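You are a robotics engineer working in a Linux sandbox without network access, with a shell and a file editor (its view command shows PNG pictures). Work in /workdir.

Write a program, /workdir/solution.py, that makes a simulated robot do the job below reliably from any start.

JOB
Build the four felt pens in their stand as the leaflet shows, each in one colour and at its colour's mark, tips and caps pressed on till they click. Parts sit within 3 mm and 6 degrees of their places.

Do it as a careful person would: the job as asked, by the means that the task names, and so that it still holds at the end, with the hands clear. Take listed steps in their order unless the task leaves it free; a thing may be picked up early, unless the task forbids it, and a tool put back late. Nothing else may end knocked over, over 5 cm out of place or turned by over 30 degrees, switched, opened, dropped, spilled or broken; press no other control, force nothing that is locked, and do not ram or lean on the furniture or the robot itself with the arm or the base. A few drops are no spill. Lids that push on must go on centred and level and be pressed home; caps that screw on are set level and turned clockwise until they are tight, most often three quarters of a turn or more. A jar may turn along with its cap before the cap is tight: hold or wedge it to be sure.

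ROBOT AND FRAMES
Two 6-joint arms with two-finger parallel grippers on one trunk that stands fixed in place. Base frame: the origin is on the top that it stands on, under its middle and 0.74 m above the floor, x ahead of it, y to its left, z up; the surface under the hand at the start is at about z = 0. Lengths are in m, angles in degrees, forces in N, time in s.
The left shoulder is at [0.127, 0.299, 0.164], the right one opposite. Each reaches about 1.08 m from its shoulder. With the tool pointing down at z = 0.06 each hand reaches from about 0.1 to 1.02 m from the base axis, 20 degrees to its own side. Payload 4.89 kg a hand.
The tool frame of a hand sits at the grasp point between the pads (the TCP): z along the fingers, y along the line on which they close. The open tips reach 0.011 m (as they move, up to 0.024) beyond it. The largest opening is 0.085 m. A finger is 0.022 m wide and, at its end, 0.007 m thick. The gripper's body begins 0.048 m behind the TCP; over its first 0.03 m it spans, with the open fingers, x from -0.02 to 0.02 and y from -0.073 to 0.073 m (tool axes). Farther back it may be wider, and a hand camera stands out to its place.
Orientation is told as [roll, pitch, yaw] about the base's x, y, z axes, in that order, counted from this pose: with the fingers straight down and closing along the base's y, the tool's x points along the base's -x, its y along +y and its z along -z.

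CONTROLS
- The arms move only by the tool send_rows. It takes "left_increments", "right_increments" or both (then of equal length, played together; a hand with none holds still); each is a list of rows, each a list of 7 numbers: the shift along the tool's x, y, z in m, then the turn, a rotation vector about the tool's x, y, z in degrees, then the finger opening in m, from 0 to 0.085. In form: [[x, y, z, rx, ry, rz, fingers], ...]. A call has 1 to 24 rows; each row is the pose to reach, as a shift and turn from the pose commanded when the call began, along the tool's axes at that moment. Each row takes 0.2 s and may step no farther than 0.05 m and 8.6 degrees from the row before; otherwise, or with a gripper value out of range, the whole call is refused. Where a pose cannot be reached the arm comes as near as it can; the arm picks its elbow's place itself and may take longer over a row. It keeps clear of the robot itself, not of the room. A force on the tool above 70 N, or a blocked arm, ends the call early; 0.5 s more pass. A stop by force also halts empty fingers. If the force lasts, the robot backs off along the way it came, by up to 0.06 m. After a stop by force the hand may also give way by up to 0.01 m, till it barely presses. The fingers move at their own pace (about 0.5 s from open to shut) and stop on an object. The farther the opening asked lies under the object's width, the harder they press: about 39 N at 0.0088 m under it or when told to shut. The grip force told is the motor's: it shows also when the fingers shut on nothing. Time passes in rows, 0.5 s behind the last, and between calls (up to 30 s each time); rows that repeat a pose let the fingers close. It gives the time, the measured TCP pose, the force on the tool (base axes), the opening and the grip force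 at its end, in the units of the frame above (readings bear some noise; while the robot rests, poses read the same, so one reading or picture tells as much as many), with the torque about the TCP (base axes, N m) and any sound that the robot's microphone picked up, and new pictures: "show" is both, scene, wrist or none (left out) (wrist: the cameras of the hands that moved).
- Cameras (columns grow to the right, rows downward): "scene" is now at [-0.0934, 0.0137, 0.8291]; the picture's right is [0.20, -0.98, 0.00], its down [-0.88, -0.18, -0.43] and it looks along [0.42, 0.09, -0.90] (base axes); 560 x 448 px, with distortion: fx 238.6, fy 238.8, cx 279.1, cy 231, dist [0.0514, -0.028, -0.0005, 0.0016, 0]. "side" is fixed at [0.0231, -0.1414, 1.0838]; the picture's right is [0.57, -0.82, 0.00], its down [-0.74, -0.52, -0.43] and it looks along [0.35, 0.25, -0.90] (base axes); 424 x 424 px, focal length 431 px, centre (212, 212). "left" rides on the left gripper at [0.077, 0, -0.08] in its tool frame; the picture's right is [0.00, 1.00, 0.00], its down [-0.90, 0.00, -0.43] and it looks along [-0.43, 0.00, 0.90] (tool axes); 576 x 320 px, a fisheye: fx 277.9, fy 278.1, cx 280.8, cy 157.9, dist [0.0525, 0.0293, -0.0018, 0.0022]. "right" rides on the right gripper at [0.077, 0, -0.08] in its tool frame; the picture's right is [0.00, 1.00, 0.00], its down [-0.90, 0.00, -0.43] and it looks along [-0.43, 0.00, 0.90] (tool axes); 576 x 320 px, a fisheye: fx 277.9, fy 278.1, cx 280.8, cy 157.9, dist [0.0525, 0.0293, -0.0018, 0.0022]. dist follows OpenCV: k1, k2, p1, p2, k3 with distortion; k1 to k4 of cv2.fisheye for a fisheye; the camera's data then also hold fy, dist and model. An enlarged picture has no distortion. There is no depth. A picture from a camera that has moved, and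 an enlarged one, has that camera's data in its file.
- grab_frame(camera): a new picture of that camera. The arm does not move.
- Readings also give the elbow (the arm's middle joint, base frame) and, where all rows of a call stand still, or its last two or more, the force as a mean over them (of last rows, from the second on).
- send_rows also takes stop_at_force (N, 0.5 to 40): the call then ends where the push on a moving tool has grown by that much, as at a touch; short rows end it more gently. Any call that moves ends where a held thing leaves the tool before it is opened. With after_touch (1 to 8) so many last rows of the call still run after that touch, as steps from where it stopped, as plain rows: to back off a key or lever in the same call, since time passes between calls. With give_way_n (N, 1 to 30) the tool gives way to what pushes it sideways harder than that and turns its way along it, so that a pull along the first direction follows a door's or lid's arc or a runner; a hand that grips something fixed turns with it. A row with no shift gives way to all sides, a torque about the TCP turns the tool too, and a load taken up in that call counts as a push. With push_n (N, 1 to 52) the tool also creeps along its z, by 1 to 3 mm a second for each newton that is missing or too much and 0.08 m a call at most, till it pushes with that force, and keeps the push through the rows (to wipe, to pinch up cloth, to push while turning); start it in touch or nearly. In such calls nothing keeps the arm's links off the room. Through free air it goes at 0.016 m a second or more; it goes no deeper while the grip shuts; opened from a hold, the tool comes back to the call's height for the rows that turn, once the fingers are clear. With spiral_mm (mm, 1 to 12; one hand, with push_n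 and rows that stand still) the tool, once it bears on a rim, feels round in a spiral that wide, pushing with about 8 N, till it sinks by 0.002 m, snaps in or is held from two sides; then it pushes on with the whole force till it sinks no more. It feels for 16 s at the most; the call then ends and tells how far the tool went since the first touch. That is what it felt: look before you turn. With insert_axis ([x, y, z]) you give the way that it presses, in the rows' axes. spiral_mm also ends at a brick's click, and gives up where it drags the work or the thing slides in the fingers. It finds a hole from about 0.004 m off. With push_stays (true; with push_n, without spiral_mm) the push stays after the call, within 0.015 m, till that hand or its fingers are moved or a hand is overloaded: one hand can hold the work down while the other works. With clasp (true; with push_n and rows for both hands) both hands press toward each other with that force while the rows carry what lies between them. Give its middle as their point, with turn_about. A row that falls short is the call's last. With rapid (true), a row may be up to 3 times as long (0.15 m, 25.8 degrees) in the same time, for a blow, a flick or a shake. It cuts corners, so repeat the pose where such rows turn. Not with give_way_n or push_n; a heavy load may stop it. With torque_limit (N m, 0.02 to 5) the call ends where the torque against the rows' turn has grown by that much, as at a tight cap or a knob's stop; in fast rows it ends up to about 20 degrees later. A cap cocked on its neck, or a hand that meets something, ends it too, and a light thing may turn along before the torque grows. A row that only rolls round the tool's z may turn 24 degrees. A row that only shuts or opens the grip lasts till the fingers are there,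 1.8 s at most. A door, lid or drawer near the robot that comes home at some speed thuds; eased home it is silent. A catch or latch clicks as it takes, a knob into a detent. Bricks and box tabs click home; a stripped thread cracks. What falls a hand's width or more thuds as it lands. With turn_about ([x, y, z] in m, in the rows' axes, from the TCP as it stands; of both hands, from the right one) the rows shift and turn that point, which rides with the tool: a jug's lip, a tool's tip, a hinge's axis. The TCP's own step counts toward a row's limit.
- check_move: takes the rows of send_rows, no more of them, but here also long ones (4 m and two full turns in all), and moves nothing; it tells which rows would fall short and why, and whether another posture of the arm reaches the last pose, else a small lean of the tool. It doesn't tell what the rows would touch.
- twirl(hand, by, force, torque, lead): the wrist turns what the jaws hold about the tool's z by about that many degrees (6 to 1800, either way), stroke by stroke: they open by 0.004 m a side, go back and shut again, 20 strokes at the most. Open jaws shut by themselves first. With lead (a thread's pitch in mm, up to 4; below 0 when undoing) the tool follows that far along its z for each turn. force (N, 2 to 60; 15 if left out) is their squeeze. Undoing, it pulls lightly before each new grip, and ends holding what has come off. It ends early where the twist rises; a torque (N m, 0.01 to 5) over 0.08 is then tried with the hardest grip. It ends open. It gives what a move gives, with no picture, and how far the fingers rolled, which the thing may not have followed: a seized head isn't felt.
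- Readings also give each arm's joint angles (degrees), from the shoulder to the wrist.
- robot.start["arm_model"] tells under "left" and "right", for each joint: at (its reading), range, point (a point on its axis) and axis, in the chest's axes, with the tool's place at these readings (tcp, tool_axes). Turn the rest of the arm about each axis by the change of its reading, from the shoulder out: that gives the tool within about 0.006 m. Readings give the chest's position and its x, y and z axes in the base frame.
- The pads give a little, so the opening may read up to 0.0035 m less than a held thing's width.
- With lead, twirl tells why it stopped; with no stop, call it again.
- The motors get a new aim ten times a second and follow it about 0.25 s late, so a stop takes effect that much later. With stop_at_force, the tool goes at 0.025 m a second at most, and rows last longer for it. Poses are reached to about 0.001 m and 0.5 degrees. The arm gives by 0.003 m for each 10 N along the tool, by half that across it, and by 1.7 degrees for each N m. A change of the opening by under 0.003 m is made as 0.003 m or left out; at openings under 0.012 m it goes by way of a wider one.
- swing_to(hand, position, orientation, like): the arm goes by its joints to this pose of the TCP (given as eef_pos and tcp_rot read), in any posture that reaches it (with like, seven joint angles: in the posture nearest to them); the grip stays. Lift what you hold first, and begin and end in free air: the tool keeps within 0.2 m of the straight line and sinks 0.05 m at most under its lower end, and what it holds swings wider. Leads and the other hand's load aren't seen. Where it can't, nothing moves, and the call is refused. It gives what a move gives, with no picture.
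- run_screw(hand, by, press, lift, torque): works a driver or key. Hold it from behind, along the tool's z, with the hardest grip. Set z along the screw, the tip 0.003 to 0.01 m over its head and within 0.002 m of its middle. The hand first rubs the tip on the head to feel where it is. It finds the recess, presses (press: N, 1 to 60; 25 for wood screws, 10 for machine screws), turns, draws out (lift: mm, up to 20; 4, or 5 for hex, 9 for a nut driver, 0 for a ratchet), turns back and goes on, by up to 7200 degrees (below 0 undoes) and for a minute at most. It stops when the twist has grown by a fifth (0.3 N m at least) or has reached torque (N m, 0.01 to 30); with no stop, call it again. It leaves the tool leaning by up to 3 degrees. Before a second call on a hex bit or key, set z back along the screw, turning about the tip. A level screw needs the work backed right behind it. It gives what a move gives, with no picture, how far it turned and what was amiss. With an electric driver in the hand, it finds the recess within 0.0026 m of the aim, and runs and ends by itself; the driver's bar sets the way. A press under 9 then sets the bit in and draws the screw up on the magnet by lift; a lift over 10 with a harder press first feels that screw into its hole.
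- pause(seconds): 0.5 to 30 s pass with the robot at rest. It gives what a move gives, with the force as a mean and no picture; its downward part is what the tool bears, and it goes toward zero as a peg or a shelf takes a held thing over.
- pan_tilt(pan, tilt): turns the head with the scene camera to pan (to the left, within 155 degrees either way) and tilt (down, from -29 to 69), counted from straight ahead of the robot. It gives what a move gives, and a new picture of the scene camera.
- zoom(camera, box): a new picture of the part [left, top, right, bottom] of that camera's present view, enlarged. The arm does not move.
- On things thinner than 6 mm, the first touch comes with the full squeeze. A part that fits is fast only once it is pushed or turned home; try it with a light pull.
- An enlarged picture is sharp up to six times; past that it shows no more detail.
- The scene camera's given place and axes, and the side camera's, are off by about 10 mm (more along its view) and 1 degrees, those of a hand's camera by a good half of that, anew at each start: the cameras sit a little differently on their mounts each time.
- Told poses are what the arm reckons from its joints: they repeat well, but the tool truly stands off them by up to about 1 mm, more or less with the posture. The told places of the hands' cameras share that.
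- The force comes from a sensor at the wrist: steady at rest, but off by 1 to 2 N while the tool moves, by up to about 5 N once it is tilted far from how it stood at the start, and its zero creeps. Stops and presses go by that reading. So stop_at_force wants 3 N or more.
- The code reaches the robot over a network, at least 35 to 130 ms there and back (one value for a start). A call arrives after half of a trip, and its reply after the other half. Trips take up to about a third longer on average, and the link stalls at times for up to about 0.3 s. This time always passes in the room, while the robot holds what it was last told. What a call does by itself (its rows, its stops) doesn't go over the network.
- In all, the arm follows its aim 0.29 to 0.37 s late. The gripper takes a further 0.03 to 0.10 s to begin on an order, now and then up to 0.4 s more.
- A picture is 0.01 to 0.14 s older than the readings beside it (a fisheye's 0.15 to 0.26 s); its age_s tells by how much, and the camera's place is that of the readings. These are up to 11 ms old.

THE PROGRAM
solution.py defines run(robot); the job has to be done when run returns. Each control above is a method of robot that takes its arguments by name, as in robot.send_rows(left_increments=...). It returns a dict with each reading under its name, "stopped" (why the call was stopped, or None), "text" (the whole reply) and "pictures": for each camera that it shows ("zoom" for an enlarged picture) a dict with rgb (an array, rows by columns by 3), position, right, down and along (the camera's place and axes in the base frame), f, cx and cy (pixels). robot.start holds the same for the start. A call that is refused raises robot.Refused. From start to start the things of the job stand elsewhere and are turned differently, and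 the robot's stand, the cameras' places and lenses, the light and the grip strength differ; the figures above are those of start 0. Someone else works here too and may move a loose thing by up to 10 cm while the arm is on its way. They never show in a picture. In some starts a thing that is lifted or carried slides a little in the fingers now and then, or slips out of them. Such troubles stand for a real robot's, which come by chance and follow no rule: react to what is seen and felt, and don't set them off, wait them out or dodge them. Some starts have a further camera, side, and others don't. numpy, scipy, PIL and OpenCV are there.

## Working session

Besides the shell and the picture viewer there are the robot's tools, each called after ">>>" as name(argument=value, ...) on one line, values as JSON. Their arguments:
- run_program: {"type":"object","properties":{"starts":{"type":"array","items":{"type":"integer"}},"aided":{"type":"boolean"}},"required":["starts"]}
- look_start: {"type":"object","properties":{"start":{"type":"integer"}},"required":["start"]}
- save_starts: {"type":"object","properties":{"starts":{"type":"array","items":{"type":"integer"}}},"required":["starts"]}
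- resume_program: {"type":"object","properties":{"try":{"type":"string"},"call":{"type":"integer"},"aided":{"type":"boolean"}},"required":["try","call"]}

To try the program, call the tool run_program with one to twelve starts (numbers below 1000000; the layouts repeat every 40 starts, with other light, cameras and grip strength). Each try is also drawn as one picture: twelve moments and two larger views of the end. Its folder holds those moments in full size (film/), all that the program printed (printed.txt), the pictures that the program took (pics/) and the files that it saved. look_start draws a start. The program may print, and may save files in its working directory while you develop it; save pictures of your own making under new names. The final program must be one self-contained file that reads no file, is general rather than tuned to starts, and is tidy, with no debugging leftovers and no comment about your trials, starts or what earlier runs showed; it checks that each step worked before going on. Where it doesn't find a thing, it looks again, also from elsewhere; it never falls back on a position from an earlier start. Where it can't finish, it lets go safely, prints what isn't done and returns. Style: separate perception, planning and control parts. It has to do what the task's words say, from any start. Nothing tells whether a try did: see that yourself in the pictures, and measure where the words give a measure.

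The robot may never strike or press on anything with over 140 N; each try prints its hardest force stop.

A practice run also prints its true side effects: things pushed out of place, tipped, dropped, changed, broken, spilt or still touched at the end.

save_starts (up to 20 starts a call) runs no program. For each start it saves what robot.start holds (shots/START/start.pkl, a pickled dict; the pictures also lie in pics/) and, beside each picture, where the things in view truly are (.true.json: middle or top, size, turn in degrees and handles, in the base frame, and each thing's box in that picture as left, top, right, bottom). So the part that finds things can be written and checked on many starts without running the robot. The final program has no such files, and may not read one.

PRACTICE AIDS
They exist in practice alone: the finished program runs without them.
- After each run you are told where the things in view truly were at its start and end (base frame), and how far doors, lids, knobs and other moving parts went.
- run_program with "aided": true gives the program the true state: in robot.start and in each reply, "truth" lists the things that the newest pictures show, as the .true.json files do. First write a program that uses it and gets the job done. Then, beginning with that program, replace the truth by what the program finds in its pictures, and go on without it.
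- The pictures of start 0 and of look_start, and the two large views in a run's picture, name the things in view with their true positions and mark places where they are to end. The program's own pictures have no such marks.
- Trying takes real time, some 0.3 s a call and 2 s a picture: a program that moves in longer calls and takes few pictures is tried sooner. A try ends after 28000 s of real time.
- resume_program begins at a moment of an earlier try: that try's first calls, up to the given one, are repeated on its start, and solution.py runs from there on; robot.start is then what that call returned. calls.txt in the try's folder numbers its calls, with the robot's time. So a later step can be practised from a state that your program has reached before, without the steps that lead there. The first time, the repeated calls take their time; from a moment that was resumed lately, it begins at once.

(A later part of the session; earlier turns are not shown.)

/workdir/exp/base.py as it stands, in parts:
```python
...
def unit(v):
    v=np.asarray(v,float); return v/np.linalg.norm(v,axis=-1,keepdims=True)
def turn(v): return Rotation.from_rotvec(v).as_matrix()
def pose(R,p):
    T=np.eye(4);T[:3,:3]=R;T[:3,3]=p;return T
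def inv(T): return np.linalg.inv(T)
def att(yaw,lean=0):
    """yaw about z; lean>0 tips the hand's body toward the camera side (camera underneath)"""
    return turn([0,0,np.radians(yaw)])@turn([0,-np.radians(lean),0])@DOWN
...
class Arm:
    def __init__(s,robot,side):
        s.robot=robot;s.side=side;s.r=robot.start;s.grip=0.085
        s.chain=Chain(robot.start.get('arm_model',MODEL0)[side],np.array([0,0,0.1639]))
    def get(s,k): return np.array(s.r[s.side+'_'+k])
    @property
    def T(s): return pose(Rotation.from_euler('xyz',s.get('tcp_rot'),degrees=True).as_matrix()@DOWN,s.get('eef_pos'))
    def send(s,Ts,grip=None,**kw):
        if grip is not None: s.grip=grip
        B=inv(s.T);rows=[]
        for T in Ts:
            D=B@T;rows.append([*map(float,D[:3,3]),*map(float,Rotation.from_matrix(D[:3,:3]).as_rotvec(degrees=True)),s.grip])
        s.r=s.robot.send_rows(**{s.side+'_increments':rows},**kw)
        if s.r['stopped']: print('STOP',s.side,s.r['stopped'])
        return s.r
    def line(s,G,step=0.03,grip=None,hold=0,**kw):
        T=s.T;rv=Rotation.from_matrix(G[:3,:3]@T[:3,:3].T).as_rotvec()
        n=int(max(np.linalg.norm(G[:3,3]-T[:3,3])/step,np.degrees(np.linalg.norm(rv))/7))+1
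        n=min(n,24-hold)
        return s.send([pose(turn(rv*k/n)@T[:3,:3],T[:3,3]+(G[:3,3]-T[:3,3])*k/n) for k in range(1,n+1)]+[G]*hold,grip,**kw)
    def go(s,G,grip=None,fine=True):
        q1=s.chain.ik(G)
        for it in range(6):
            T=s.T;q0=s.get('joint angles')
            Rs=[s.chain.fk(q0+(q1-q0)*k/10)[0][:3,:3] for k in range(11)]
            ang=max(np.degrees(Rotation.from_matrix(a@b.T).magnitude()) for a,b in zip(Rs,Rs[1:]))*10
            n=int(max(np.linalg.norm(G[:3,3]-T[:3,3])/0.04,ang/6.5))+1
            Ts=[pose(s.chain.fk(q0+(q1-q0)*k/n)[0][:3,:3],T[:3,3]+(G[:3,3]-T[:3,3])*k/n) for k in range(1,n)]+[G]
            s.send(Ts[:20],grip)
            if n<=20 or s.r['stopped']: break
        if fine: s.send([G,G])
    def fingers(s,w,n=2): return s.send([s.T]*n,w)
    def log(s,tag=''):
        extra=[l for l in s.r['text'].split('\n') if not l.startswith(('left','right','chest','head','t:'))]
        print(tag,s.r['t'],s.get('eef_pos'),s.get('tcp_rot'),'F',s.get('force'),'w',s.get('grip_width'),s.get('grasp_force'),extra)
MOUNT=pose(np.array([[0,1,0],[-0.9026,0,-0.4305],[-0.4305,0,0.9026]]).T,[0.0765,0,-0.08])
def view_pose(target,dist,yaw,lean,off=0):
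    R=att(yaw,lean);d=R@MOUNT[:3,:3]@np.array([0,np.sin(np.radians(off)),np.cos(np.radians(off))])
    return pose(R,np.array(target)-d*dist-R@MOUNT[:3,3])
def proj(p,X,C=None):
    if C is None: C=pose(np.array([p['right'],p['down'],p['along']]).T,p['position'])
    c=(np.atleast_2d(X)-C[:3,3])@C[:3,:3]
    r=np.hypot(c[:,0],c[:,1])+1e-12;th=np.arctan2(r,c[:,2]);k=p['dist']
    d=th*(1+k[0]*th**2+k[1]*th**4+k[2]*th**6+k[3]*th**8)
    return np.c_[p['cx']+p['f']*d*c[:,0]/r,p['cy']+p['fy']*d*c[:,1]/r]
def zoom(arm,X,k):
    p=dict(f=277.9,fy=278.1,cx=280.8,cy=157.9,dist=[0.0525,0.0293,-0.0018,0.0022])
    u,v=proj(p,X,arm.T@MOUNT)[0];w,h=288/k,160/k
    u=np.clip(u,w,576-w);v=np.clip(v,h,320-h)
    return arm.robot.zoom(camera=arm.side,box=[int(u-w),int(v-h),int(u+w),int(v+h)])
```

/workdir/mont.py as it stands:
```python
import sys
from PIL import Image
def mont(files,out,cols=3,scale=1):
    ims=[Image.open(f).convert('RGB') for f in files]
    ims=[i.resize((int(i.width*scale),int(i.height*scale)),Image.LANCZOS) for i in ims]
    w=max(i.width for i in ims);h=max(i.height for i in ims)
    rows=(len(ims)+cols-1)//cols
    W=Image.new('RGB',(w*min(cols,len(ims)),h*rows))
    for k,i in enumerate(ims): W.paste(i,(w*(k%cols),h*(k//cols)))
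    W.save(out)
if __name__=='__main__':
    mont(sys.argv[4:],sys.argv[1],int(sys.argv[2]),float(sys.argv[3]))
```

View /tmp/a.png

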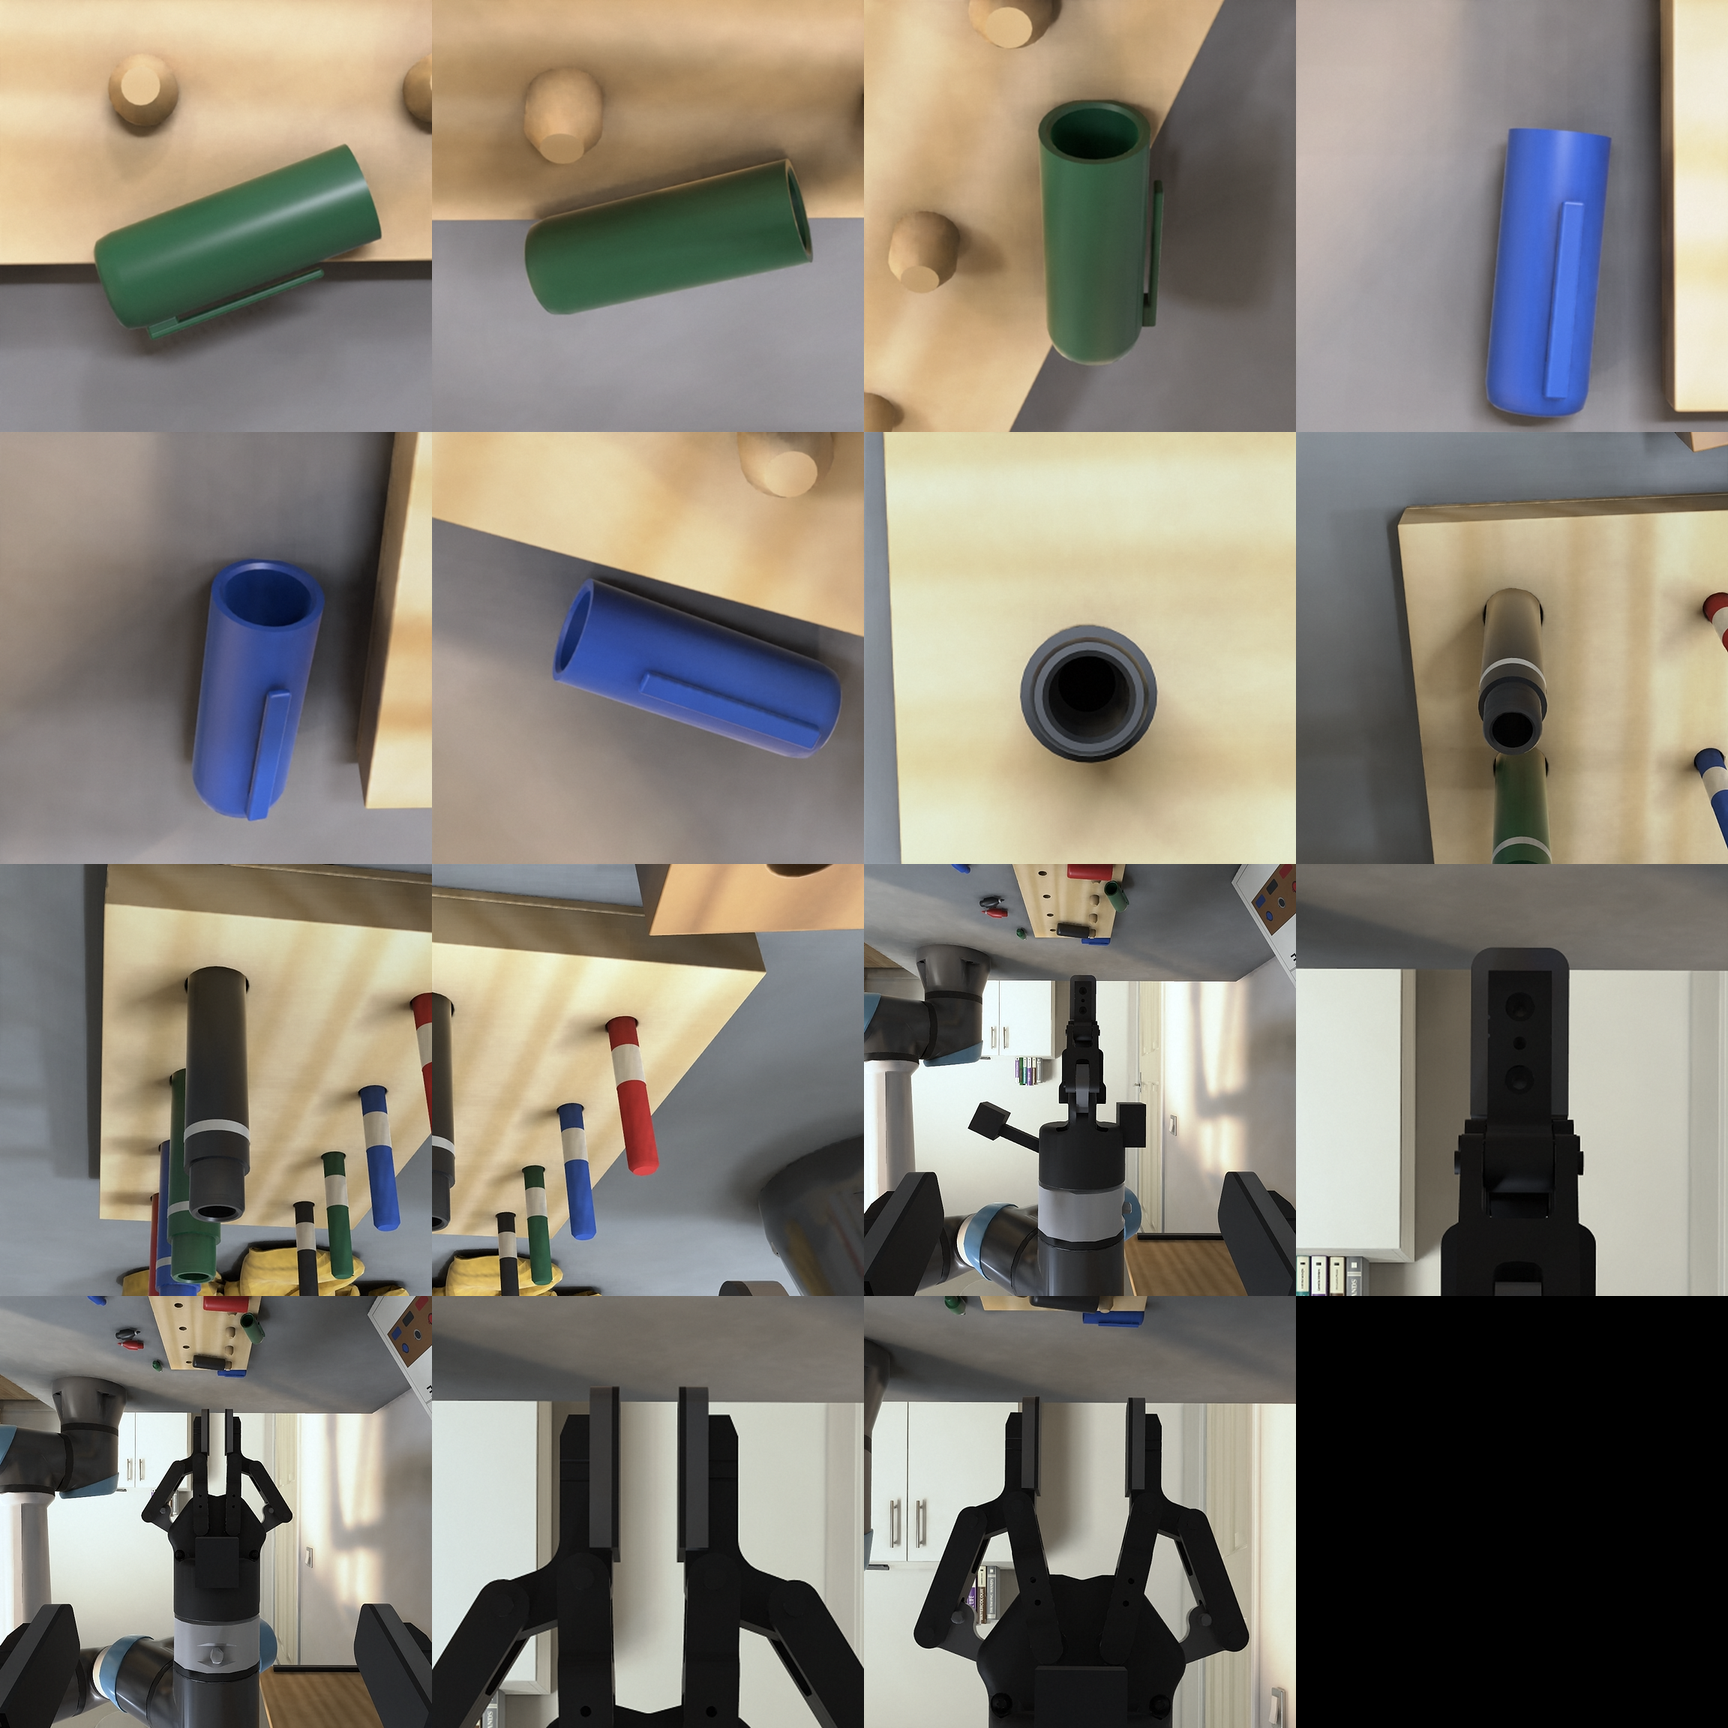

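```bash
cd /workdir; cat > exp/cal1.py <<'EOF'
import json,glob,sys,numpy as np,cv2
from scipy.optimize import least_squares
from scipy.ndimage import map_coordinates
exec(open('exp/base.py').read())
class V:
    def __init__(s,f,d=np.zeros(6)):
        p=json.load(open(f.replace('.png','.json')));s.rgb=cv2.imread(f)[:,:,::-1].astype(np.float32)
        s.told=pose(Rotation.from_matrix(np.array([p['right'],p['down'],p['along']]).T).as_matrix(),p['position']);s.f=p['f'];s.c=np.array([p['cx'],p['cy']]);s.d=d
    def C(s,d=None):
        d=s.d if d is None else d
        return s.told@pose(turn(d[3:]),d[:3])
    def proj(s,X,d=None):
        C=s.C(d);c=(X-C[:3,3])@C[:3,:3];return s.c+s.f*c[...,:2]/c[...,2:]
    def edges(s,uv,n,r):
        t=np.arange(-r-1,r+1.01,0.5);P=(uv[:,None]+t[None,:,None]*n[:,None]).astype(np.float32)
        S=cv2.remap(s.rgb,P[...,0],P[...,1],cv2.INTER_LINEAR,borderMode=cv2.BORDER_REPLICATE)
        g=np.linalg.norm(S[:,4:]-S[:,:-4],axis=2);k=np.clip(g.argmax(1),1,g.shape[1]-2);i=np.arange(len(k))
        a,b,c=g[i,k-1],g[i,k],g[i,k+1]
        return uv+n*(t[2:-2][k]+0.5*np.clip(0.5*(a-c)/(a-2*b+c-1e-6),-1,1))[:,None]
def model(g):
    pitch,hy,hr,my,mw,mh=g;P=[];N=[]
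    for i in range(4):
        x=(i-1.5)*pitch
        for a in np.arange(0,6.28,0.2618):
            P.append([x+hr*np.cos(a),hy+hr*np.sin(a)]);N.append([np.cos(a),np.sin(a)])
        for s in(-1,1):
            for t in np.linspace(-.7,.7,8): P.append([x+t*mw,my+s*mh]);N.append([0,s])
            for t in np.linspace(-.4,.4,4): P.append([x+s*mw,my+t*mh]);N.append([s,0])
    return np.array(P),np.array(N)
def world(P,s): return np.c_[P,np.zeros(len(P))]@turn([0,0,s[3]]).T+s[:3]
if __name__=='__main__':
  fs=sorted(glob.glob('runs/003_start0/pics/*zoom.png'))
  out={}
  for name,ff in (('L',fs[:5]),('R',fs[5:10])):
    vs=[V(f) for f in ff]
    x=np.r_[np.zeros(6),0.282,0.122,0.03,np.radians(-77),0.052,0.011,0.009,-0.021,0.017,0.0075]
    # coarse from colour centroids
    obs=[]
    for v in vs:
        r,g,b=v.rgb.transpose(2,0,1)
        for i,m in ((0,(g>r*1.2)&(g>b*1.1)),(1,(r>g*1.8)&(b>g*0.8)),(3,b>r*1.6)):
            n,l,st,ce=cv2.connectedComponentsWithStats(m.astype(np.uint8))
            e=v.proj(world(np.array([[(i-1.5)*.052,-.021]]),x[6:10]))[0]
            k=max(range(1,n),key=lambda k:st[k,4]*(np.linalg.norm(ce[k]-e)<40));obs.append((v,i,ce[k]))
    x[:10]=least_squares(lambda y:np.r_[np.concatenate([v.proj(world(np.array([[(i-1.5)*.052,-.021]]),y[6:10]),y[:6])[0]-c for v,i,c in obs]),y[:6]*100],x[:10]).x
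    for r in (6,3,2):
        P,N=model(x[10:]);obs=[]
        for v in vs:
            uv=v.proj(world(P,x[6:10]),x[:6]);t=unit(v.proj(world(P+1e-4*N[:,::-1]*[1,-1],x[6:10]),x[:6])-uv);n=t[:,::-1]*[1,-1]
            obs.append((v,v.edges(uv,n,r),n))
        f=lambda y:np.concatenate([((v.proj(world(model(y[10:])[0],y[6:10]),y[:6])-e)*n).sum(1) for v,e,n in obs])
        s=least_squares(f,x,loss='cauchy',f_scale=0.5,x_scale=0.001);x=s.x
    np.set_printoptions(precision=2,suppress=True)
    print(name,x[:3]*1e3,np.degrees(x[3:6]),x[6:9]*1e3,np.degrees(x[9]),x[10:]*1e3,np.median(np.abs(s.fun.reshape(5,-1)),1))
    out[name]=list(x[:6])
  json.dump(out,open('exp/cal0.json','w'))
EOF
python3 exp/cal1.py
```

```text
L [ 0.63 -2.45  0.18] [ 0.51  0.03 -0.29] [461.51 163.87  30.24] -76.99717749450271 [  52.01 -174.7     8.98 -206.63   17.05    7.24] [0.13 0.07 0.09 0.13 0.12]
R [-2.89 -5.22  2.13] [-0.39  0.    0.28] [808.55 242.39  29.85] -77.1405862064849 [  51.99 -531.79    8.8  -563.74   16.96    7.14] [0.74 0.11 0.14 0.1  0.16]
```

```bash
cd /workdir
cat > exp/prof.py <<'EOF'
__name__='x'
exec(open('exp/cal1.py').read())
np.set_printoptions(precision=2,suppress=True,linewidth=150)
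cal={k:np.array(v) for k,v in json.load(open('exp/cal0.json')).items()}
def ortho(v,o,ex,ey,xr,yr,res=0.0001):
    xs=np.arange(xr[0],xr[1],res);ys=np.arange(yr[0],yr[1],res)
    X=np.array(o)+xs[None,:,None]*np.array(ex)+ys[:,None,None]*np.array(ey)
    uv=v.proj(X).astype(np.float32);im=cv2.remap(v.rgb,uv[...,0],uv[...,1],cv2.INTER_CUBIC)
    return np.clip(im,0,255),xs,ys
def widths(v,c,yaw,ch,half):
    c=np.array(c)
    for it in range(3):
        a=np.array([np.cos(yaw),np.sin(yaw),0]);b=np.cross(UP,a)
        im,xs,ys=ortho(v,c,a,b,(-half,half),(-.014,.014))
        m=im[...,ch]>1.17*im[...,0];j,i=np.nonzero(m)
        cols=np.unique(i);mid=np.array([(ys[m[:,k]].min()+ys[m[:,k]].max())/2 for k in cols]);p=np.polyfit(xs[cols][15:-15],mid[15:-15],1)
        c=c+b*p[1];yaw+=p[0]
    print('len',(xs[cols[-1]]-xs[cols[0]])*1e3,c*1e3,np.degrees(yaw),xs[cols[0]]*1e3)
    print([(round(float(xs[k]-xs[cols[0]])*1e3,1),round(float(np.ptp(ys[m[:,k]]))*500,2)) for k in cols[2::8]])
widths(V('runs/003_start0/pics/064_zoom.png',cal['R']),[.226,-.283,.007],np.radians(-79),1,.025)
widths(V('runs/004_start0/pics/087_zoom.png',cal['R']),[.360,-.288,.009],np.radians(-5),2,.032)
ims=[]
def grid(v,*a,**k):
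    im,xs,ys=ortho(v,*a,**k);im=(255*(im/255)**0.6).astype(np.uint8).copy();res=xs[1]-xs[0];st=0.005 if res<0.0002 else 0.02
    for x in np.arange(np.ceil(xs[0]/st)*st,xs[-1],st):
        i=int(round((x-xs[0])/res));im[::4,i]=(255,255,0);cv2.putText(im,str(round(x*1e3)),(i+1,10),0,0.35,(255,0,255))
    for y in np.arange(np.ceil(ys[0]/st)*st,ys[-1],st):
        i=int(round((y-ys[0])/res));im[i,::4]=(255,255,0);cv2.putText(im,str(round(y*1e3)),(0,i-1),0,0.35,(255,0,255))
    cv2.imwrite(f'/tmp/g{len(ims)}.png',im[...,::-1]);ims.append(1)
P=lambda n:V(f'runs/004_start0/pics/{n}_zoom.png',cal['L'])
grid(P(100),[.346,.286,.092],[0,1,0],[1,0,0],(-.012,.012),(-.012,.012),res=0.00005)
for n,o in((107,[.346,.286,0]),(108,[.282,.283,0])):
    v=P(n);d=unit((np.array(o)-v.C()[:3,3])*[1,1,0]);print(v.C()[:3,3]*1e3)
    grid(v,o,np.cross(d,UP),UP,(-.02,.02),(.015,.1),res=0.00015)
grid(P(117),[.33,.05,.2],[-1,0,0],[0,0,-1],(-.1,.12),(-.24,.04),res=0.0005)
grid(P(122),[.33,.061,.2],[-1,0,0],[0,0,-1],(-.035,.035),(-.04,.03),res=0.00015)
grid(P(124),[.33,.061,.2],[-1,0,0],[0,0,-1],(-.075,.075),(-.1,.03),res=0.0003)
EOF
python3 exp/prof.py; python3 mont.py /tmp/a.png 3 1 /tmp/g[0-5].png
```

```text
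len 39.19999999999976 [ 226.16 -282.97    7.  ] -78.59984420125215 -19.600000000000033
[(0.2, 2.65), (1.0, 3.55), (1.8, 4.1), (2.6, 4.15), (3.4, 4.15), (4.2, 4.15), (5.0, 4.15), (5.8, 4.1), (6.6, 4.05), (7.4, 4.0), (8.2, 4.0), (9.0, 5.1), (9.8, 6.5), (10.6, 6.5), (11.4, 6.5), (12.2, 6.5), (13.0, 6.55), (13.8, 6.55), (14.6, 6.55), (15.4, 6.6), (16.2, 6.55), (17.0, 6.55), (17.8, 6.6), (18.6, 6.6), (19.4, 6.6), (20.2, 6.6), (21.0, 6.6), (21.8, 6.6), (22.6, 6.45), (23.4, 6.05), (24.2, 5.75), (25.0, 5.35), (25.8, 4.95), (26.6, 4.6), (27.4, 4.2), (28.2, 3.8), (29.0, 3.5), (29.8, 3.1), (30.6, 2.7), (34.2, 1.4), (35.0, 1.4), (35.8, 1.3), (36.6, 1.2), (37.4, 1.05), (38.2, 0.75), (39.0, 0.4)]
len 52.4000000000015 [ 359.63 -292.21    9.  ] -5.3618017563403155 -29.59999999999993
[(0.2, 7.15), (1.0, 9.4), (1.8, 9.4), (2.6, 9.4), (3.4, 9.4), (4.2, 9.4), (5.0, 9.4), (5.8, 9.45), (6.6, 9.45), (7.4, 9.4), (8.2, 9.45), (9.0, 9.45), (9.8, 9.4), (10.6, 9.4), (11.4, 9.4), (12.2, 9.45), (13.0, 9.5), (13.8, 9.45), (14.6, 9.45), (15.4, 9.5), (16.2, 9.45), (17.0, 9.5), (17.8, 9.45), (18.6, 9.4), (19.4, 9.5), (20.2, 9.5), (21.0, 9.5), (21.8, 9.45), (22.6, 9.5), (23.4, 9.5), (24.2, 9.45), (25.0, 9.5), (25.8, 9.5), (26.6, 9.5), (27.4, 9.5), (28.2, 9.5), (29.0, 9.5), (29.8, 9.5), (30.6, 9.5), (31.4, 9.5), (32.2, 9.5), (33.0, 9.5), (33.8, 9.5), (34.6, 9.5), (35.4, 9.5), (36.2, 9.5), (37.0, 9.5), (37.8, 9.5), (38.6, 9.5), (39.4, 9.5), (40.2, 9.5), (41.0, 9.5), (41.8, 9.5), (42.6, 9.5), (43.4, 9.5), (44.2, 9.45), (45.0, 9.45), (45.8, 9.4), (46.6, 9.4), (47.4, 9.35), (48.2, 9.2), (49.0, 9.0), (49.8, 8.8), (50.6, 8.2), (51.4, 6.85), (52.2, 3.75)]
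[379.57  96.35 164.88]
[379.57  96.35 164.88]
```

View /tmp/a.png

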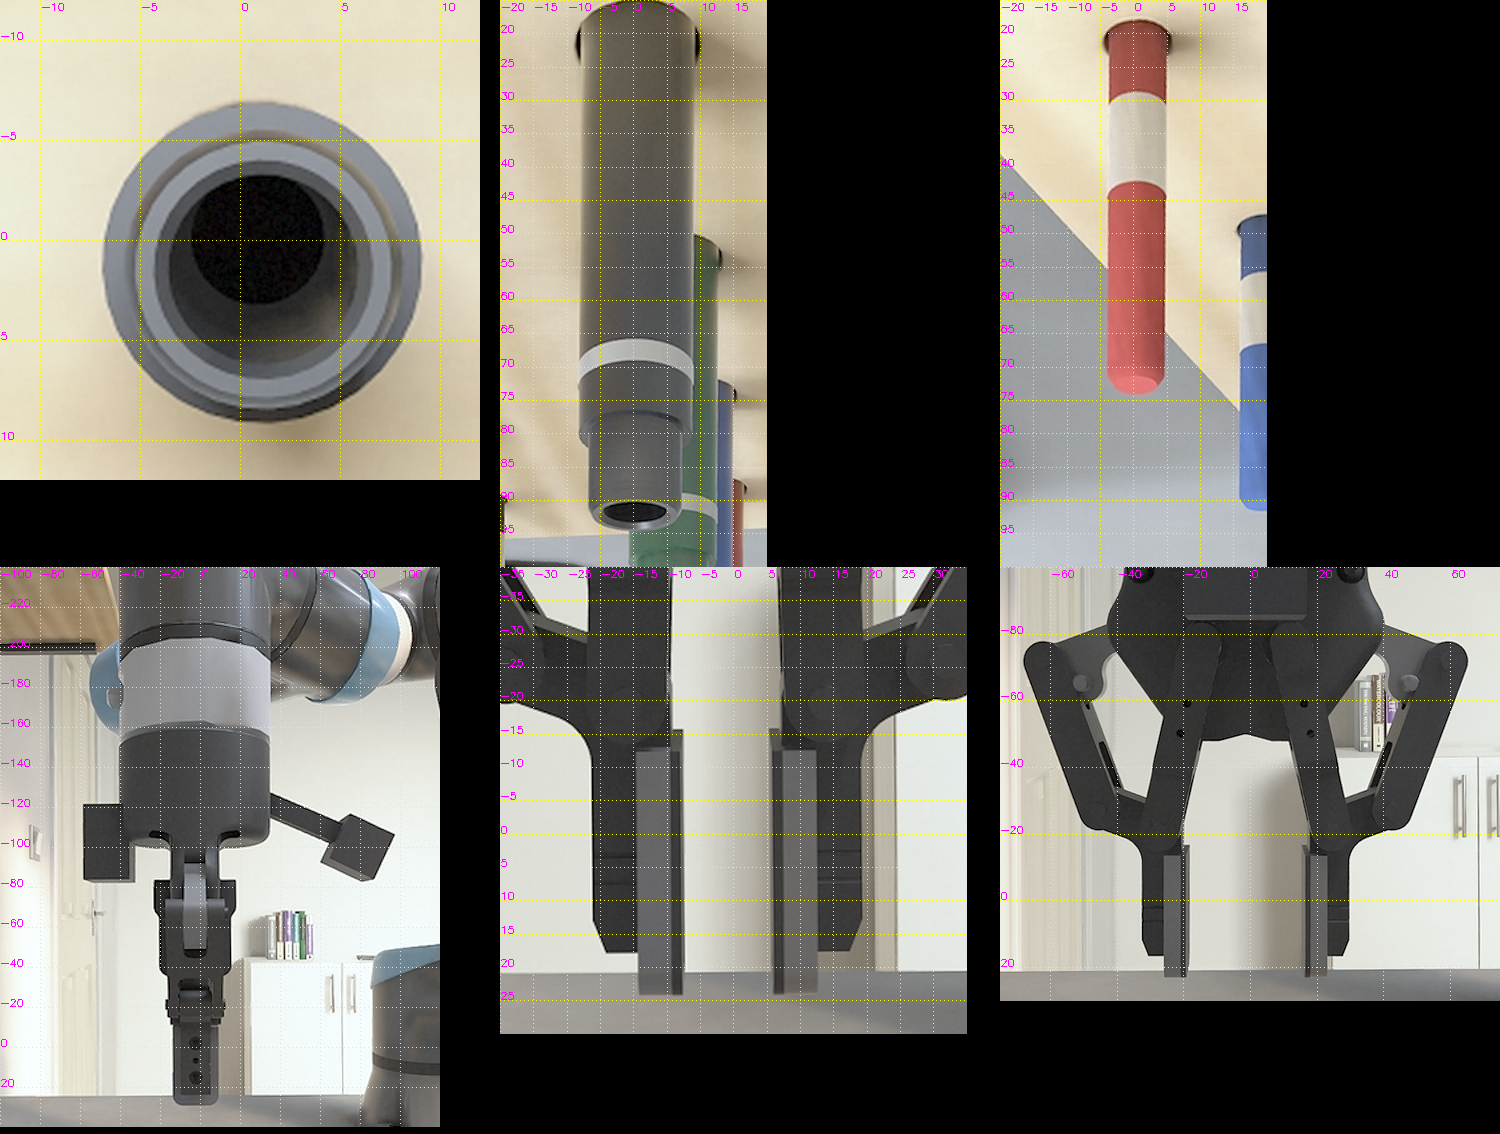

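```bash
cd /workdir
cat > exp/e3.py <<'EOF'
def run(robot):
    L,R=Arm(robot,'left'),Arm(robot,'right')
    R.go(pose(att(0),[0.38,-0.33,0.33]))
    H=np.array([0.29714,0.09923,0])
    P=lambda x,z,dx=0,dy=0:pose(att(0),[x[0]+dx,x[1]+dy,z])
    B=[0.3472,0.2869]
    L.go(P(B,0.15),grip=0.032);L.line(P(B,0.086),0.02,hold=2);L.log('at')
    L.fingers(0.012);L.log('grip');L.line(P(B,0.2),0.02);L.log('lift')
    for dx in (0.003,0.002,0.0012,0):
        L.go(P(H,0.118,dx));L.line(P(H,0.08,dx),0.003,stop_at_force=4);L.log('ins %g'%dx)
        if dx: L.line(P(H,0.118,dx),0.01)
    L.fingers(0.03);L.log('open');L.line(P(H,0.2))
    L.go(view_pose(H+[0,0,.09],0.17,0,-25));zoom(L,H+[0,0,.09],5)
    C=[0.275,0.4517]
    L.go(P(C,0.2),grip=0.024);L.line(P(C,0.078),0.02,hold=2);L.log('at')
    L.fingers(0.005);L.log('grip');L.line(P(C,0.2),0.02);L.log('lift')
    L.go(P(H,0.172));zoom(L,H+[0,0,.1],4)
    for dx in (0.003,0.002,0):
        L.go(P(H,0.172,dx));L.line(P(H,0.12,dx),0.004,stop_at_force=4);L.log('ins %g'%dx)
        if dx: L.line(P(H,0.172,dx),0.01)
    L.fingers(0.024);L.log('open');L.line(P(H,0.2))
    L.go(view_pose(H+[0,0,.09],0.17,0,-25));zoom(L,H+[0,0,.09],5)
    L.go(view_pose(H+[0,0,.1],0.3,-90,35))
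    g=np.array([-0.00675,0,0.01975])
    Q=lambda Rm,p:pose(Rm,np.array(p)-Rm@g)
    a=np.array([np.cos(np.radians(19)),np.sin(np.radians(19)),0]);c=np.array([0.201,-0.162,0.007])-0.004*a
    R.go(Q(att(19,-45),c+[0,0,0.12]),grip=0.024);R.go(Q(att(19,-45),c+[0,0,0.02]))
    R.line(Q(att(19,-45),c-[0,0,0.004]),0.002,stop_at_force=3);R.log('touch');print(R.T@[*g,1])
    R.line(Q(att(19,-45),c),hold=2);R.line(Q(att(19,-45),c),hold=2);print(R.T@[*g,1])
    R.fingers(0.0);R.log('grip');R.line(Q(att(19,-45),c+[0,0,0.16]),0.02);zoom(R,(R.T@[*g,1])[:3],4)
    H=np.array([0.2959,0.0987,0])
    R.go(Q(att(30,45),H+[0,0,0.16]));R.go(Q(att(30,45),H+[0,0,0.113]));R.log('over')
    zoom(R,H+[0,0,.1],4);zoom(L,H+[0,0,.1],7)
    R.line(Q(att(30,45),H+[0,0,0.095]),0.002,stop_at_force=4);R.log('ins');print(R.T@[*g,1])
    zoom(R,H+[0,0,.1],4);zoom(L,H+[0,0,.1],7)
    R.fingers(0.026);R.log('open');zoom(L,H+[0,0,.1],7)
    R.line(Q(att(30,45),H+[0,0,0.16]));R.go(P(H,0.17));R.line(P(H,0.122),0.01,hold=2);R.fingers(0);R.log('grip')
    for k in range(8):
        R.line(P(H,R.T[2,3]-0.002),0.002,hold=2);R.log('press')
        if R.get('force')[2]>40:break
    zoom(L,H+[0,0,.1],7)
EOF
cat exp/base.py exp/e3.py > solution.py
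```

```text
(no output)
```

>>> run_program(starts=[0])

```text
start 0: the program ran to its end; ended at 127 s after 88 calls; force stops 0; side effects: fp barrel black is still touched; picture: runs/005_start0/film.png
truly, at the start (base frame, m): pen stand middle [0.282, 0.122, 0.015], turned -77.0 degrees; felt pen barrel middle [0.343, 0.342, 0.048], turned -88.0 degrees; ink core middle [0.277, 0.395, 0.039], turned -88.0 degrees; felt pen barrel middle [0.338, 0.454, 0.048], turned -88.0 degrees; ink core middle [0.282, 0.283, 0.039], turned -88.0 degrees; felt pen barrel middle [0.346, 0.286, 0.048], turned -88.0 degrees; ink core middle [0.274, 0.451, 0.039], turned -88.0 degrees; felt pen barrel middle [0.341, 0.398, 0.048], turned -88.0 degrees; ink core middle [0.279, 0.339, 0.039], turned -88.0 degrees; felt pen tip middle [0.226, -0.283, 0.007], turned -79.0 degrees; felt pen cap middle [0.376, -0.11, 0.025], turned 20.0 degrees; felt pen tip middle [0.197, -0.196, 0.007], turned 169.0 degrees; felt pen cap middle [0.338, -0.048, 0.025], turned -97.0 degrees; felt pen tip middle [0.201, -0.162, 0.007], turned 19.0 degrees; felt pen cap middle [0.315, -0.219, 0.025], turned -108.0 degrees; felt pen tip middle [0.182, -0.064, 0.007], turned 115.0 degrees
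truly, at the end (base frame, m): pen stand middle [0.282, 0.122, 0.015], turned -77.0 degrees; felt pen barrel middle [0.343, 0.342, 0.048], turned -88.0 degrees; ink core middle [0.277, 0.395, 0.039], turned -88.0 degrees; felt pen barrel middle [0.338, 0.454, 0.048], turned -88.0 degrees; ink core middle [0.282, 0.283, 0.039], turned -88.0 degrees; felt pen barrel middle [0.296, 0.099, 0.048], turned -83.0 degrees; ink core middle [0.296, 0.099, 0.047], turned -89.0 degrees; felt pen barrel middle [0.341, 0.398, 0.048], turned -88.0 degrees; ink core middle [0.279, 0.339, 0.039], turned -88.0 degrees; felt pen tip middle [0.226, -0.283, 0.007], turned -79.0 degrees; felt pen cap middle [0.376, -0.11, 0.025], turned 20.0 degrees; felt pen tip middle [0.197, -0.196, 0.007], turned 169.0 degrees; felt pen cap middle [0.338, -0.048, 0.025], turned -97.0 degrees; felt pen tip middle [0.372, 0.208, 0.007], turned -22.0 degrees; felt pen cap middle [0.315, -0.219, 0.025], turned -108.0 degrees; felt pen tip middle [0.182, -0.064, 0.007], turned 115.0 degrees
 lies on the row's line, as far along as the tool got
ins 0.002 62.3 [0.2996 0.0982 0.166 ] [ 0.3  0.2 -0.2] F [0.1 0.2 1.3] w 0.0085 30.2 ["stopped in row 4 (left hand): the force on the tool changed by as much as was asked; the commanded pose now lies on the row's line, as far along as the tool got"]
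ins 0 68.8 [0.2974 0.0995 0.1201] [ 0.2 -0.3  0.1] F [-0.1 -0.3  1.2] w 0.0085 30.5 []
open 70.1 [0.2974 0.0995 0.1201] [ 0.2 -0.3  0.1] F [ 0.1 -0.2  1.2] w 0.0241 0.2 []
STOP right stopped in row 13 (right hand): the force on the tool changed by as much as was asked; the commanded pose now lies on the row's line, as far along as the tool got
touch 88.9 [ 0.2064 -0.1604  0.0244] [-0.1 45.3 19. ] F [ 0.7 -1.6  0. ] w 0.0245 0.0 ["stopped in row 13 (right hand): the force on the tool changed by as much as was asked; the commanded pose now lies on the row's line, as far along as the tool got"]
[ 0.19762702 -0.16345724  0.00571008  1.        ]
[ 0.1966217  -0.16354192  0.00691008  1.        ]
grip 92.8 [ 0.2054 -0.1605  0.0261] [-0.1 45.3 18.9] F [ 0.8 -1.7 -0.9] w 0.0136 38.7 []
over 102.5 [0.2793 0.0901 0.1223] [ -0.4 -44.8  30.1] F [ 1.6 -0.8  0.1] w 0.0136 39.2 []
STOP right stopped in row 8 (right hand): the force on the tool changed by as much as was asked; the commanded pose now lies on the row's line, as far along as the tool got
ins 104.8 [0.2807 0.0894 0.1128] [  0.3 -45.3  29.6] F [ 1.6 -1.4  0.1] w 0.0136 38.5 ["stopped in row 8 (right hand): the force on the tool changed by as much as was asked; the commanded pose now lies on the row's line, as far along as the tool got"]
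[0.29698326 0.09876911 0.10370604 1.        ]
open 106.3 [0.2807 0.0893 0.1128] [  0.3 -45.2  29.5] F [ 1.8 -1.3  0.1] w 0.0258 0.0 []
grip 114.8 [0.296  0.0985 0.122 ] [ 0.2 -0.2  0.2] F [ 0.5 -0.2 -0.2] w 0.0 31.0 []
press 116.3 [0.2961 0.0986 0.1198] [ 0.2 -0.2  0.2] F [ 0.2 -0.2  0. ] w 0.0 30.6 []
press 117.8 [0.2962 0.0985 0.1182] [-0.4  0.2 -0.3] F [ 0.3 -0.2  0.3] w 0.0 30.9 []
press 119.3 [0.2959 0.0993 0.1161] [0.1 0.3 0.2] F [ 0.3 -0.1  0. ] w 0.0 31.1 []
press 120.8 [0.2955 0.0986 0.1157] [ 0.3 -0.3  0.2] F [0.1 0.3 4.4] w 0.0 28.2 []
press 122.4 [0.2962 0.0989 0.1155] [-0.1  0.  -0.4] F [-0.6  0.4  9. ] w 0.0 29.1 []
press 123.9 [0.2959 0.0988 0.1154] [ 0.2 -0.1  0.1] F [-0.4  0.7 10.6] w 0.0 29.5 []
press 125.4 [0.2961 0.0992 0.1154] [-0.1  0.2  0.1] F [-1.4  0.  17.7] w 0.0 29.1 []
press 126.9 [0.296  0.0992 0.1153] [-0.1  0.1  0.1] F [-1.  -0.9 20.4] w 0.0 29.0 []
```

```bash
cd /workdir; grep -v STOP runs/005_start0/printed.txt | cut -c1-120 | head -14; python3 mont.py /tmp/a.png 5 0.6 runs/005_start0/pics/*zoom*.png
```

```text
at 9.5 [0.3477 0.2864 0.0861] [0. 0. 0.] F [-0.1 -0.1  0.5] w 0.0323 0.1 []
grip 10.8 [0.3476 0.2863 0.0862] [0. 0. 0.] F [-0.1 -0.2  0.8] w 0.0167 18.9 []
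lift 12.7 [0.347  0.2874 0.1999] [0. 0. 0.] F [-0.2  0.  -0.3] w 0.0167 19.3 []
ins 0.003 17.2 [0.301  0.0992 0.1119] [0. 0. 0.] F [ 0.1 -0.2  1.1] w 0.0167 18.7 ["stopped in row 5 (left hand): the fo
ins 0.002 22.3 [0.299  0.0988 0.1035] [0. 0. 0.] F [ 0.2 -0.5  0.9] w 0.0167 18.6 ["stopped in row 7 (left hand): the fo
ins 0.0012 28.7 [0.2984 0.0993 0.0855] [0. 0. 0.] F [ 0.1 -0.2  1.1] w 0.0167 18.6 ["stopped in row 13 (left hand): the 
ins 0 35.5 [0.2977 0.0994 0.0856] [0. 0. 0.] F [ 0.1 -0.5  0.7] w 0.0167 18.6 ["stopped in row 13 (left hand): the force
open 36.8 [0.2977 0.0994 0.0856] [0. 0. 0.] F [-0.1 -0.5  0.4] w 0.0299 0.1 []
at 47.2 [0.275  0.451  0.0782] [0.2 0.  0.3] F [-0.3 -0.1  0.7] w 0.0241 0.1 []
grip 48.5 [0.275  0.4512 0.0782] [-0.3 -0.1  0.3] F [-0.3 -0.1  0.8] w 0.0085 30.7 []
lift 50.7 [0.275  0.4515 0.2   ] [ 0.4 -0.2 -0.2] F [ 0.2 -0.2  0. ] w 0.0085 30.7 []
ins 0.003 58.0 [0.3004 0.0981 0.166 ] [ 0.4 -0.3  0.3] F [-0.1  0.   1.1] w 0.0085 30.9 ["stopped in row 4 (left hand): 
ins 0.002 62.3 [0.2996 0.0982 0.166 ] [ 0.3  0.2 -0.2] F [0.1 0.2 1.3] w 0.0085 30.2 ["stopped in row 4 (left hand): the
ins 0 68.8 [0.2974 0.0995 0.1201] [ 0.2 -0.3  0.1] F [-0.1 -0.3  1.2] w 0.0085 30.5 []
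```

View /tmp/a.png

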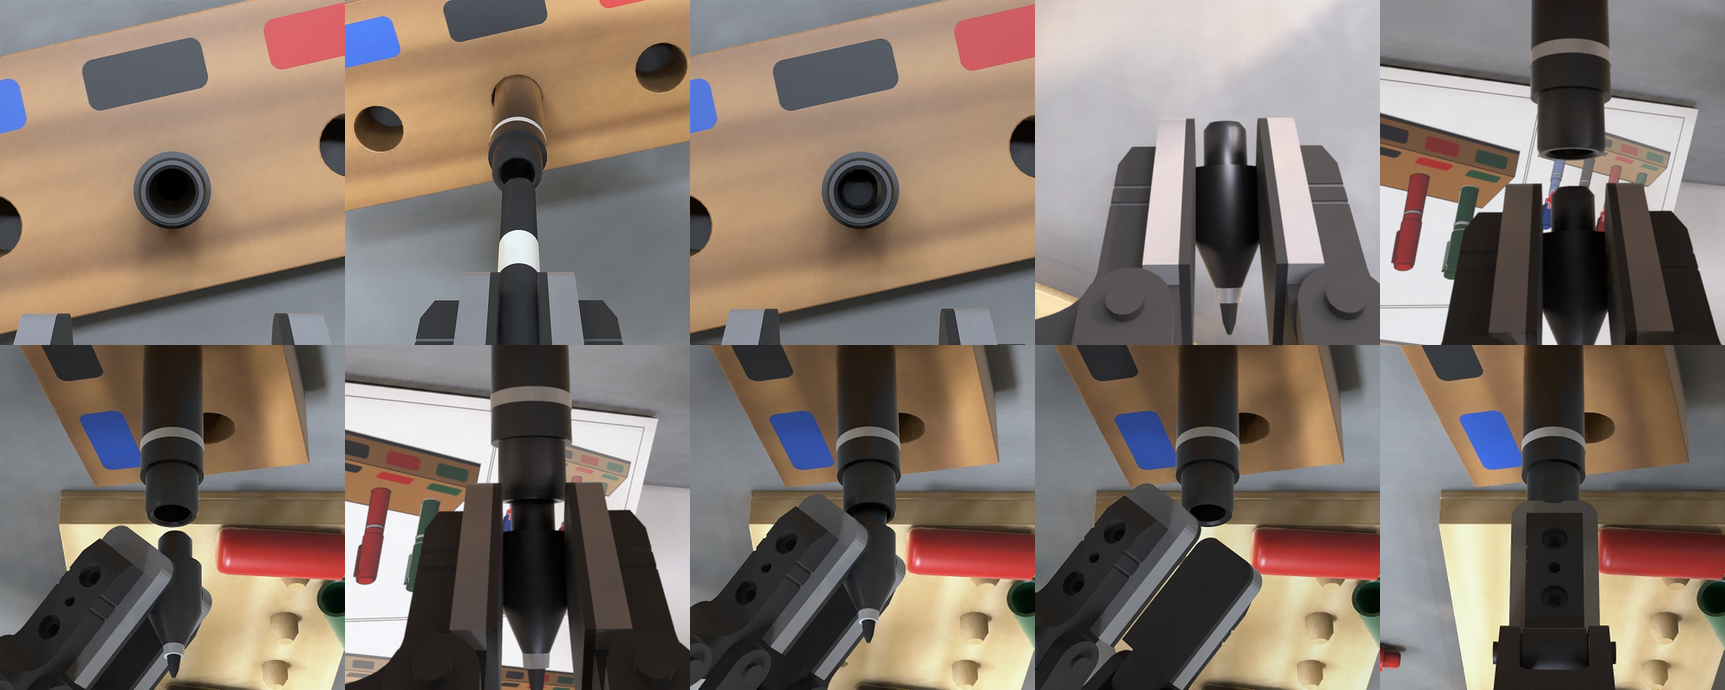

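```bash
cd /workdir; python3 - <<'EOF'
s=open('exp/base.py').read()
s=s.replace("np.array([0,0,0.1639]))\n","np.array([0,0,0.1639]));s.cmd=s.T\n")
s=s.replace("B=inv(s.T);rows=[]","B=inv(s.cmd);rows=[]")
s=s.replace("""        if s.r['stopped']: print('STOP',s.side,s.r['stopped'])
""","""        if s.r['stopped'] and "row's line" in s.r['stopped']:
            d=unit(Ts[-1][:3,3]-s.cmd[:3,3]);s.cmd=pose(Ts[-1][:3,:3],s.cmd[:3,3]+d*(d@(s.T[:3,3]-s.cmd[:3,3])))
        elif s.r['stopped'] or 'out of reach' in s.r['text'] or 'push_n' in kw: s.cmd=s.T;print('STOP',s.r['stopped'])
        else: s.cmd=Ts[-1]
""")
s=s.replace("T=s.T;rv","T=s.cmd;rv").replace("T=s.T;q0","T=s.cmd;q0").replace("s.send([s.T]*n,w)","s.send([s.cmd]*n,w)")
s=s.replace("s.get('eef_pos'),s.get('tcp_rot'),","s.get('eef_pos'),((s.T-s.cmd)[:3,3]*1e3).round(1),s.get('tcp_rot'),").replace("extra=[l for","extra=[l[:25] if \"row's line\" in l else l for")
open('exp/base.py','w').write(s)
EOF
cat > exp/e4.py <<'EOF'
def run(robot):
    L,R=Arm(robot,'left'),Arm(robot,'right')
    R.go(pose(att(0),[0.38,-0.33,0.33]))
    H=np.array([0.29714,0.09923,0])
    P=lambda x,z,dx=0,dy=0:pose(att(0),[x[0]+dx,x[1]+dy,z])
    B=[0.3472,0.2869]
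    L.go(P(B,0.15),grip=0.032);L.line(P(B,0.086),0.02,hold=2);L.log('at')
    L.fingers(0.008);L.line(P(B,0.2),0.02)
    L.go(P(H,0.118));L.log('over');L.line(P(H,0.08),0.003,stop_at_force=4);L.log('ins')
    L.fingers(0.03);L.log('open');L.line(P(H,0.2))
    C=[0.275,0.4517]
    L.go(P(C,0.2),grip=0.024);L.line(P(C,0.078),0.02,hold=2);L.log('at')
    L.fingers(0.005);L.line(P(C,0.2),0.02)
    L.go(P(H,0.172));L.log('over');L.line(P(H,0.12),0.004,stop_at_force=4);L.log('ins')
    L.fingers(0.024);L.log('open');L.line(P(H,0.2))
    L.go(view_pose(H+[0,0,.1],0.3,-90,35))
    g=np.array([-0.00675,0,0.01975])
    Q=lambda Rm,p:pose(Rm,np.array(p)-Rm@g)
    a=np.array([np.cos(np.radians(19)),np.sin(np.radians(19)),0]);c=np.array([0.201,-0.162,0.007])-0.003*a
    R.go(Q(att(19,-45),c+[0,0,0.12]),grip=0.024);R.line(Q(att(19,-45),c),0.01,hold=2)
    R.fingers(0.0);R.log('grip');R.line(Q(att(19,-45),c+[0,0,0.16]),0.02)
    H=np.array([0.2959,0.0987,0])
    R.go(Q(att(10,45),H+[0,0,0.16]));R.go(Q(att(10,45),H+[0,0,0.113]));R.log('over')
    z=0.109
    for k in range(20):
        z-=0.001
        R.line(Q(att(10,45),H+[0,0,z]),0.002,hold=2);R.log('press %.1f'%((R.T@[*g,1])[2]*1e3))
        if k%4==3:zoom(L,H+[0,0,.1],7)
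        if R.get('force')[2]>32:break
    zoom(L,H+[0,0,.1],7)
    R.line(Q(att(10,45),H+[0,0,(R.T@[*g,1])[2]]),0.002,hold=2);R.log('relax')
    R.fingers(0.026);R.log('open');zoom(L,H+[0,0,.1],7)
    R.line(Q(att(10,45),H+[0,0,0.18]))
    R.go(view_pose([0.315,-0.219,0.025],0.19,0,-25));zoom(R,[0.315,-0.219,0.025],4)
EOF
cat exp/base.py exp/e4.py > solution.py
```

```text
(no output)
```

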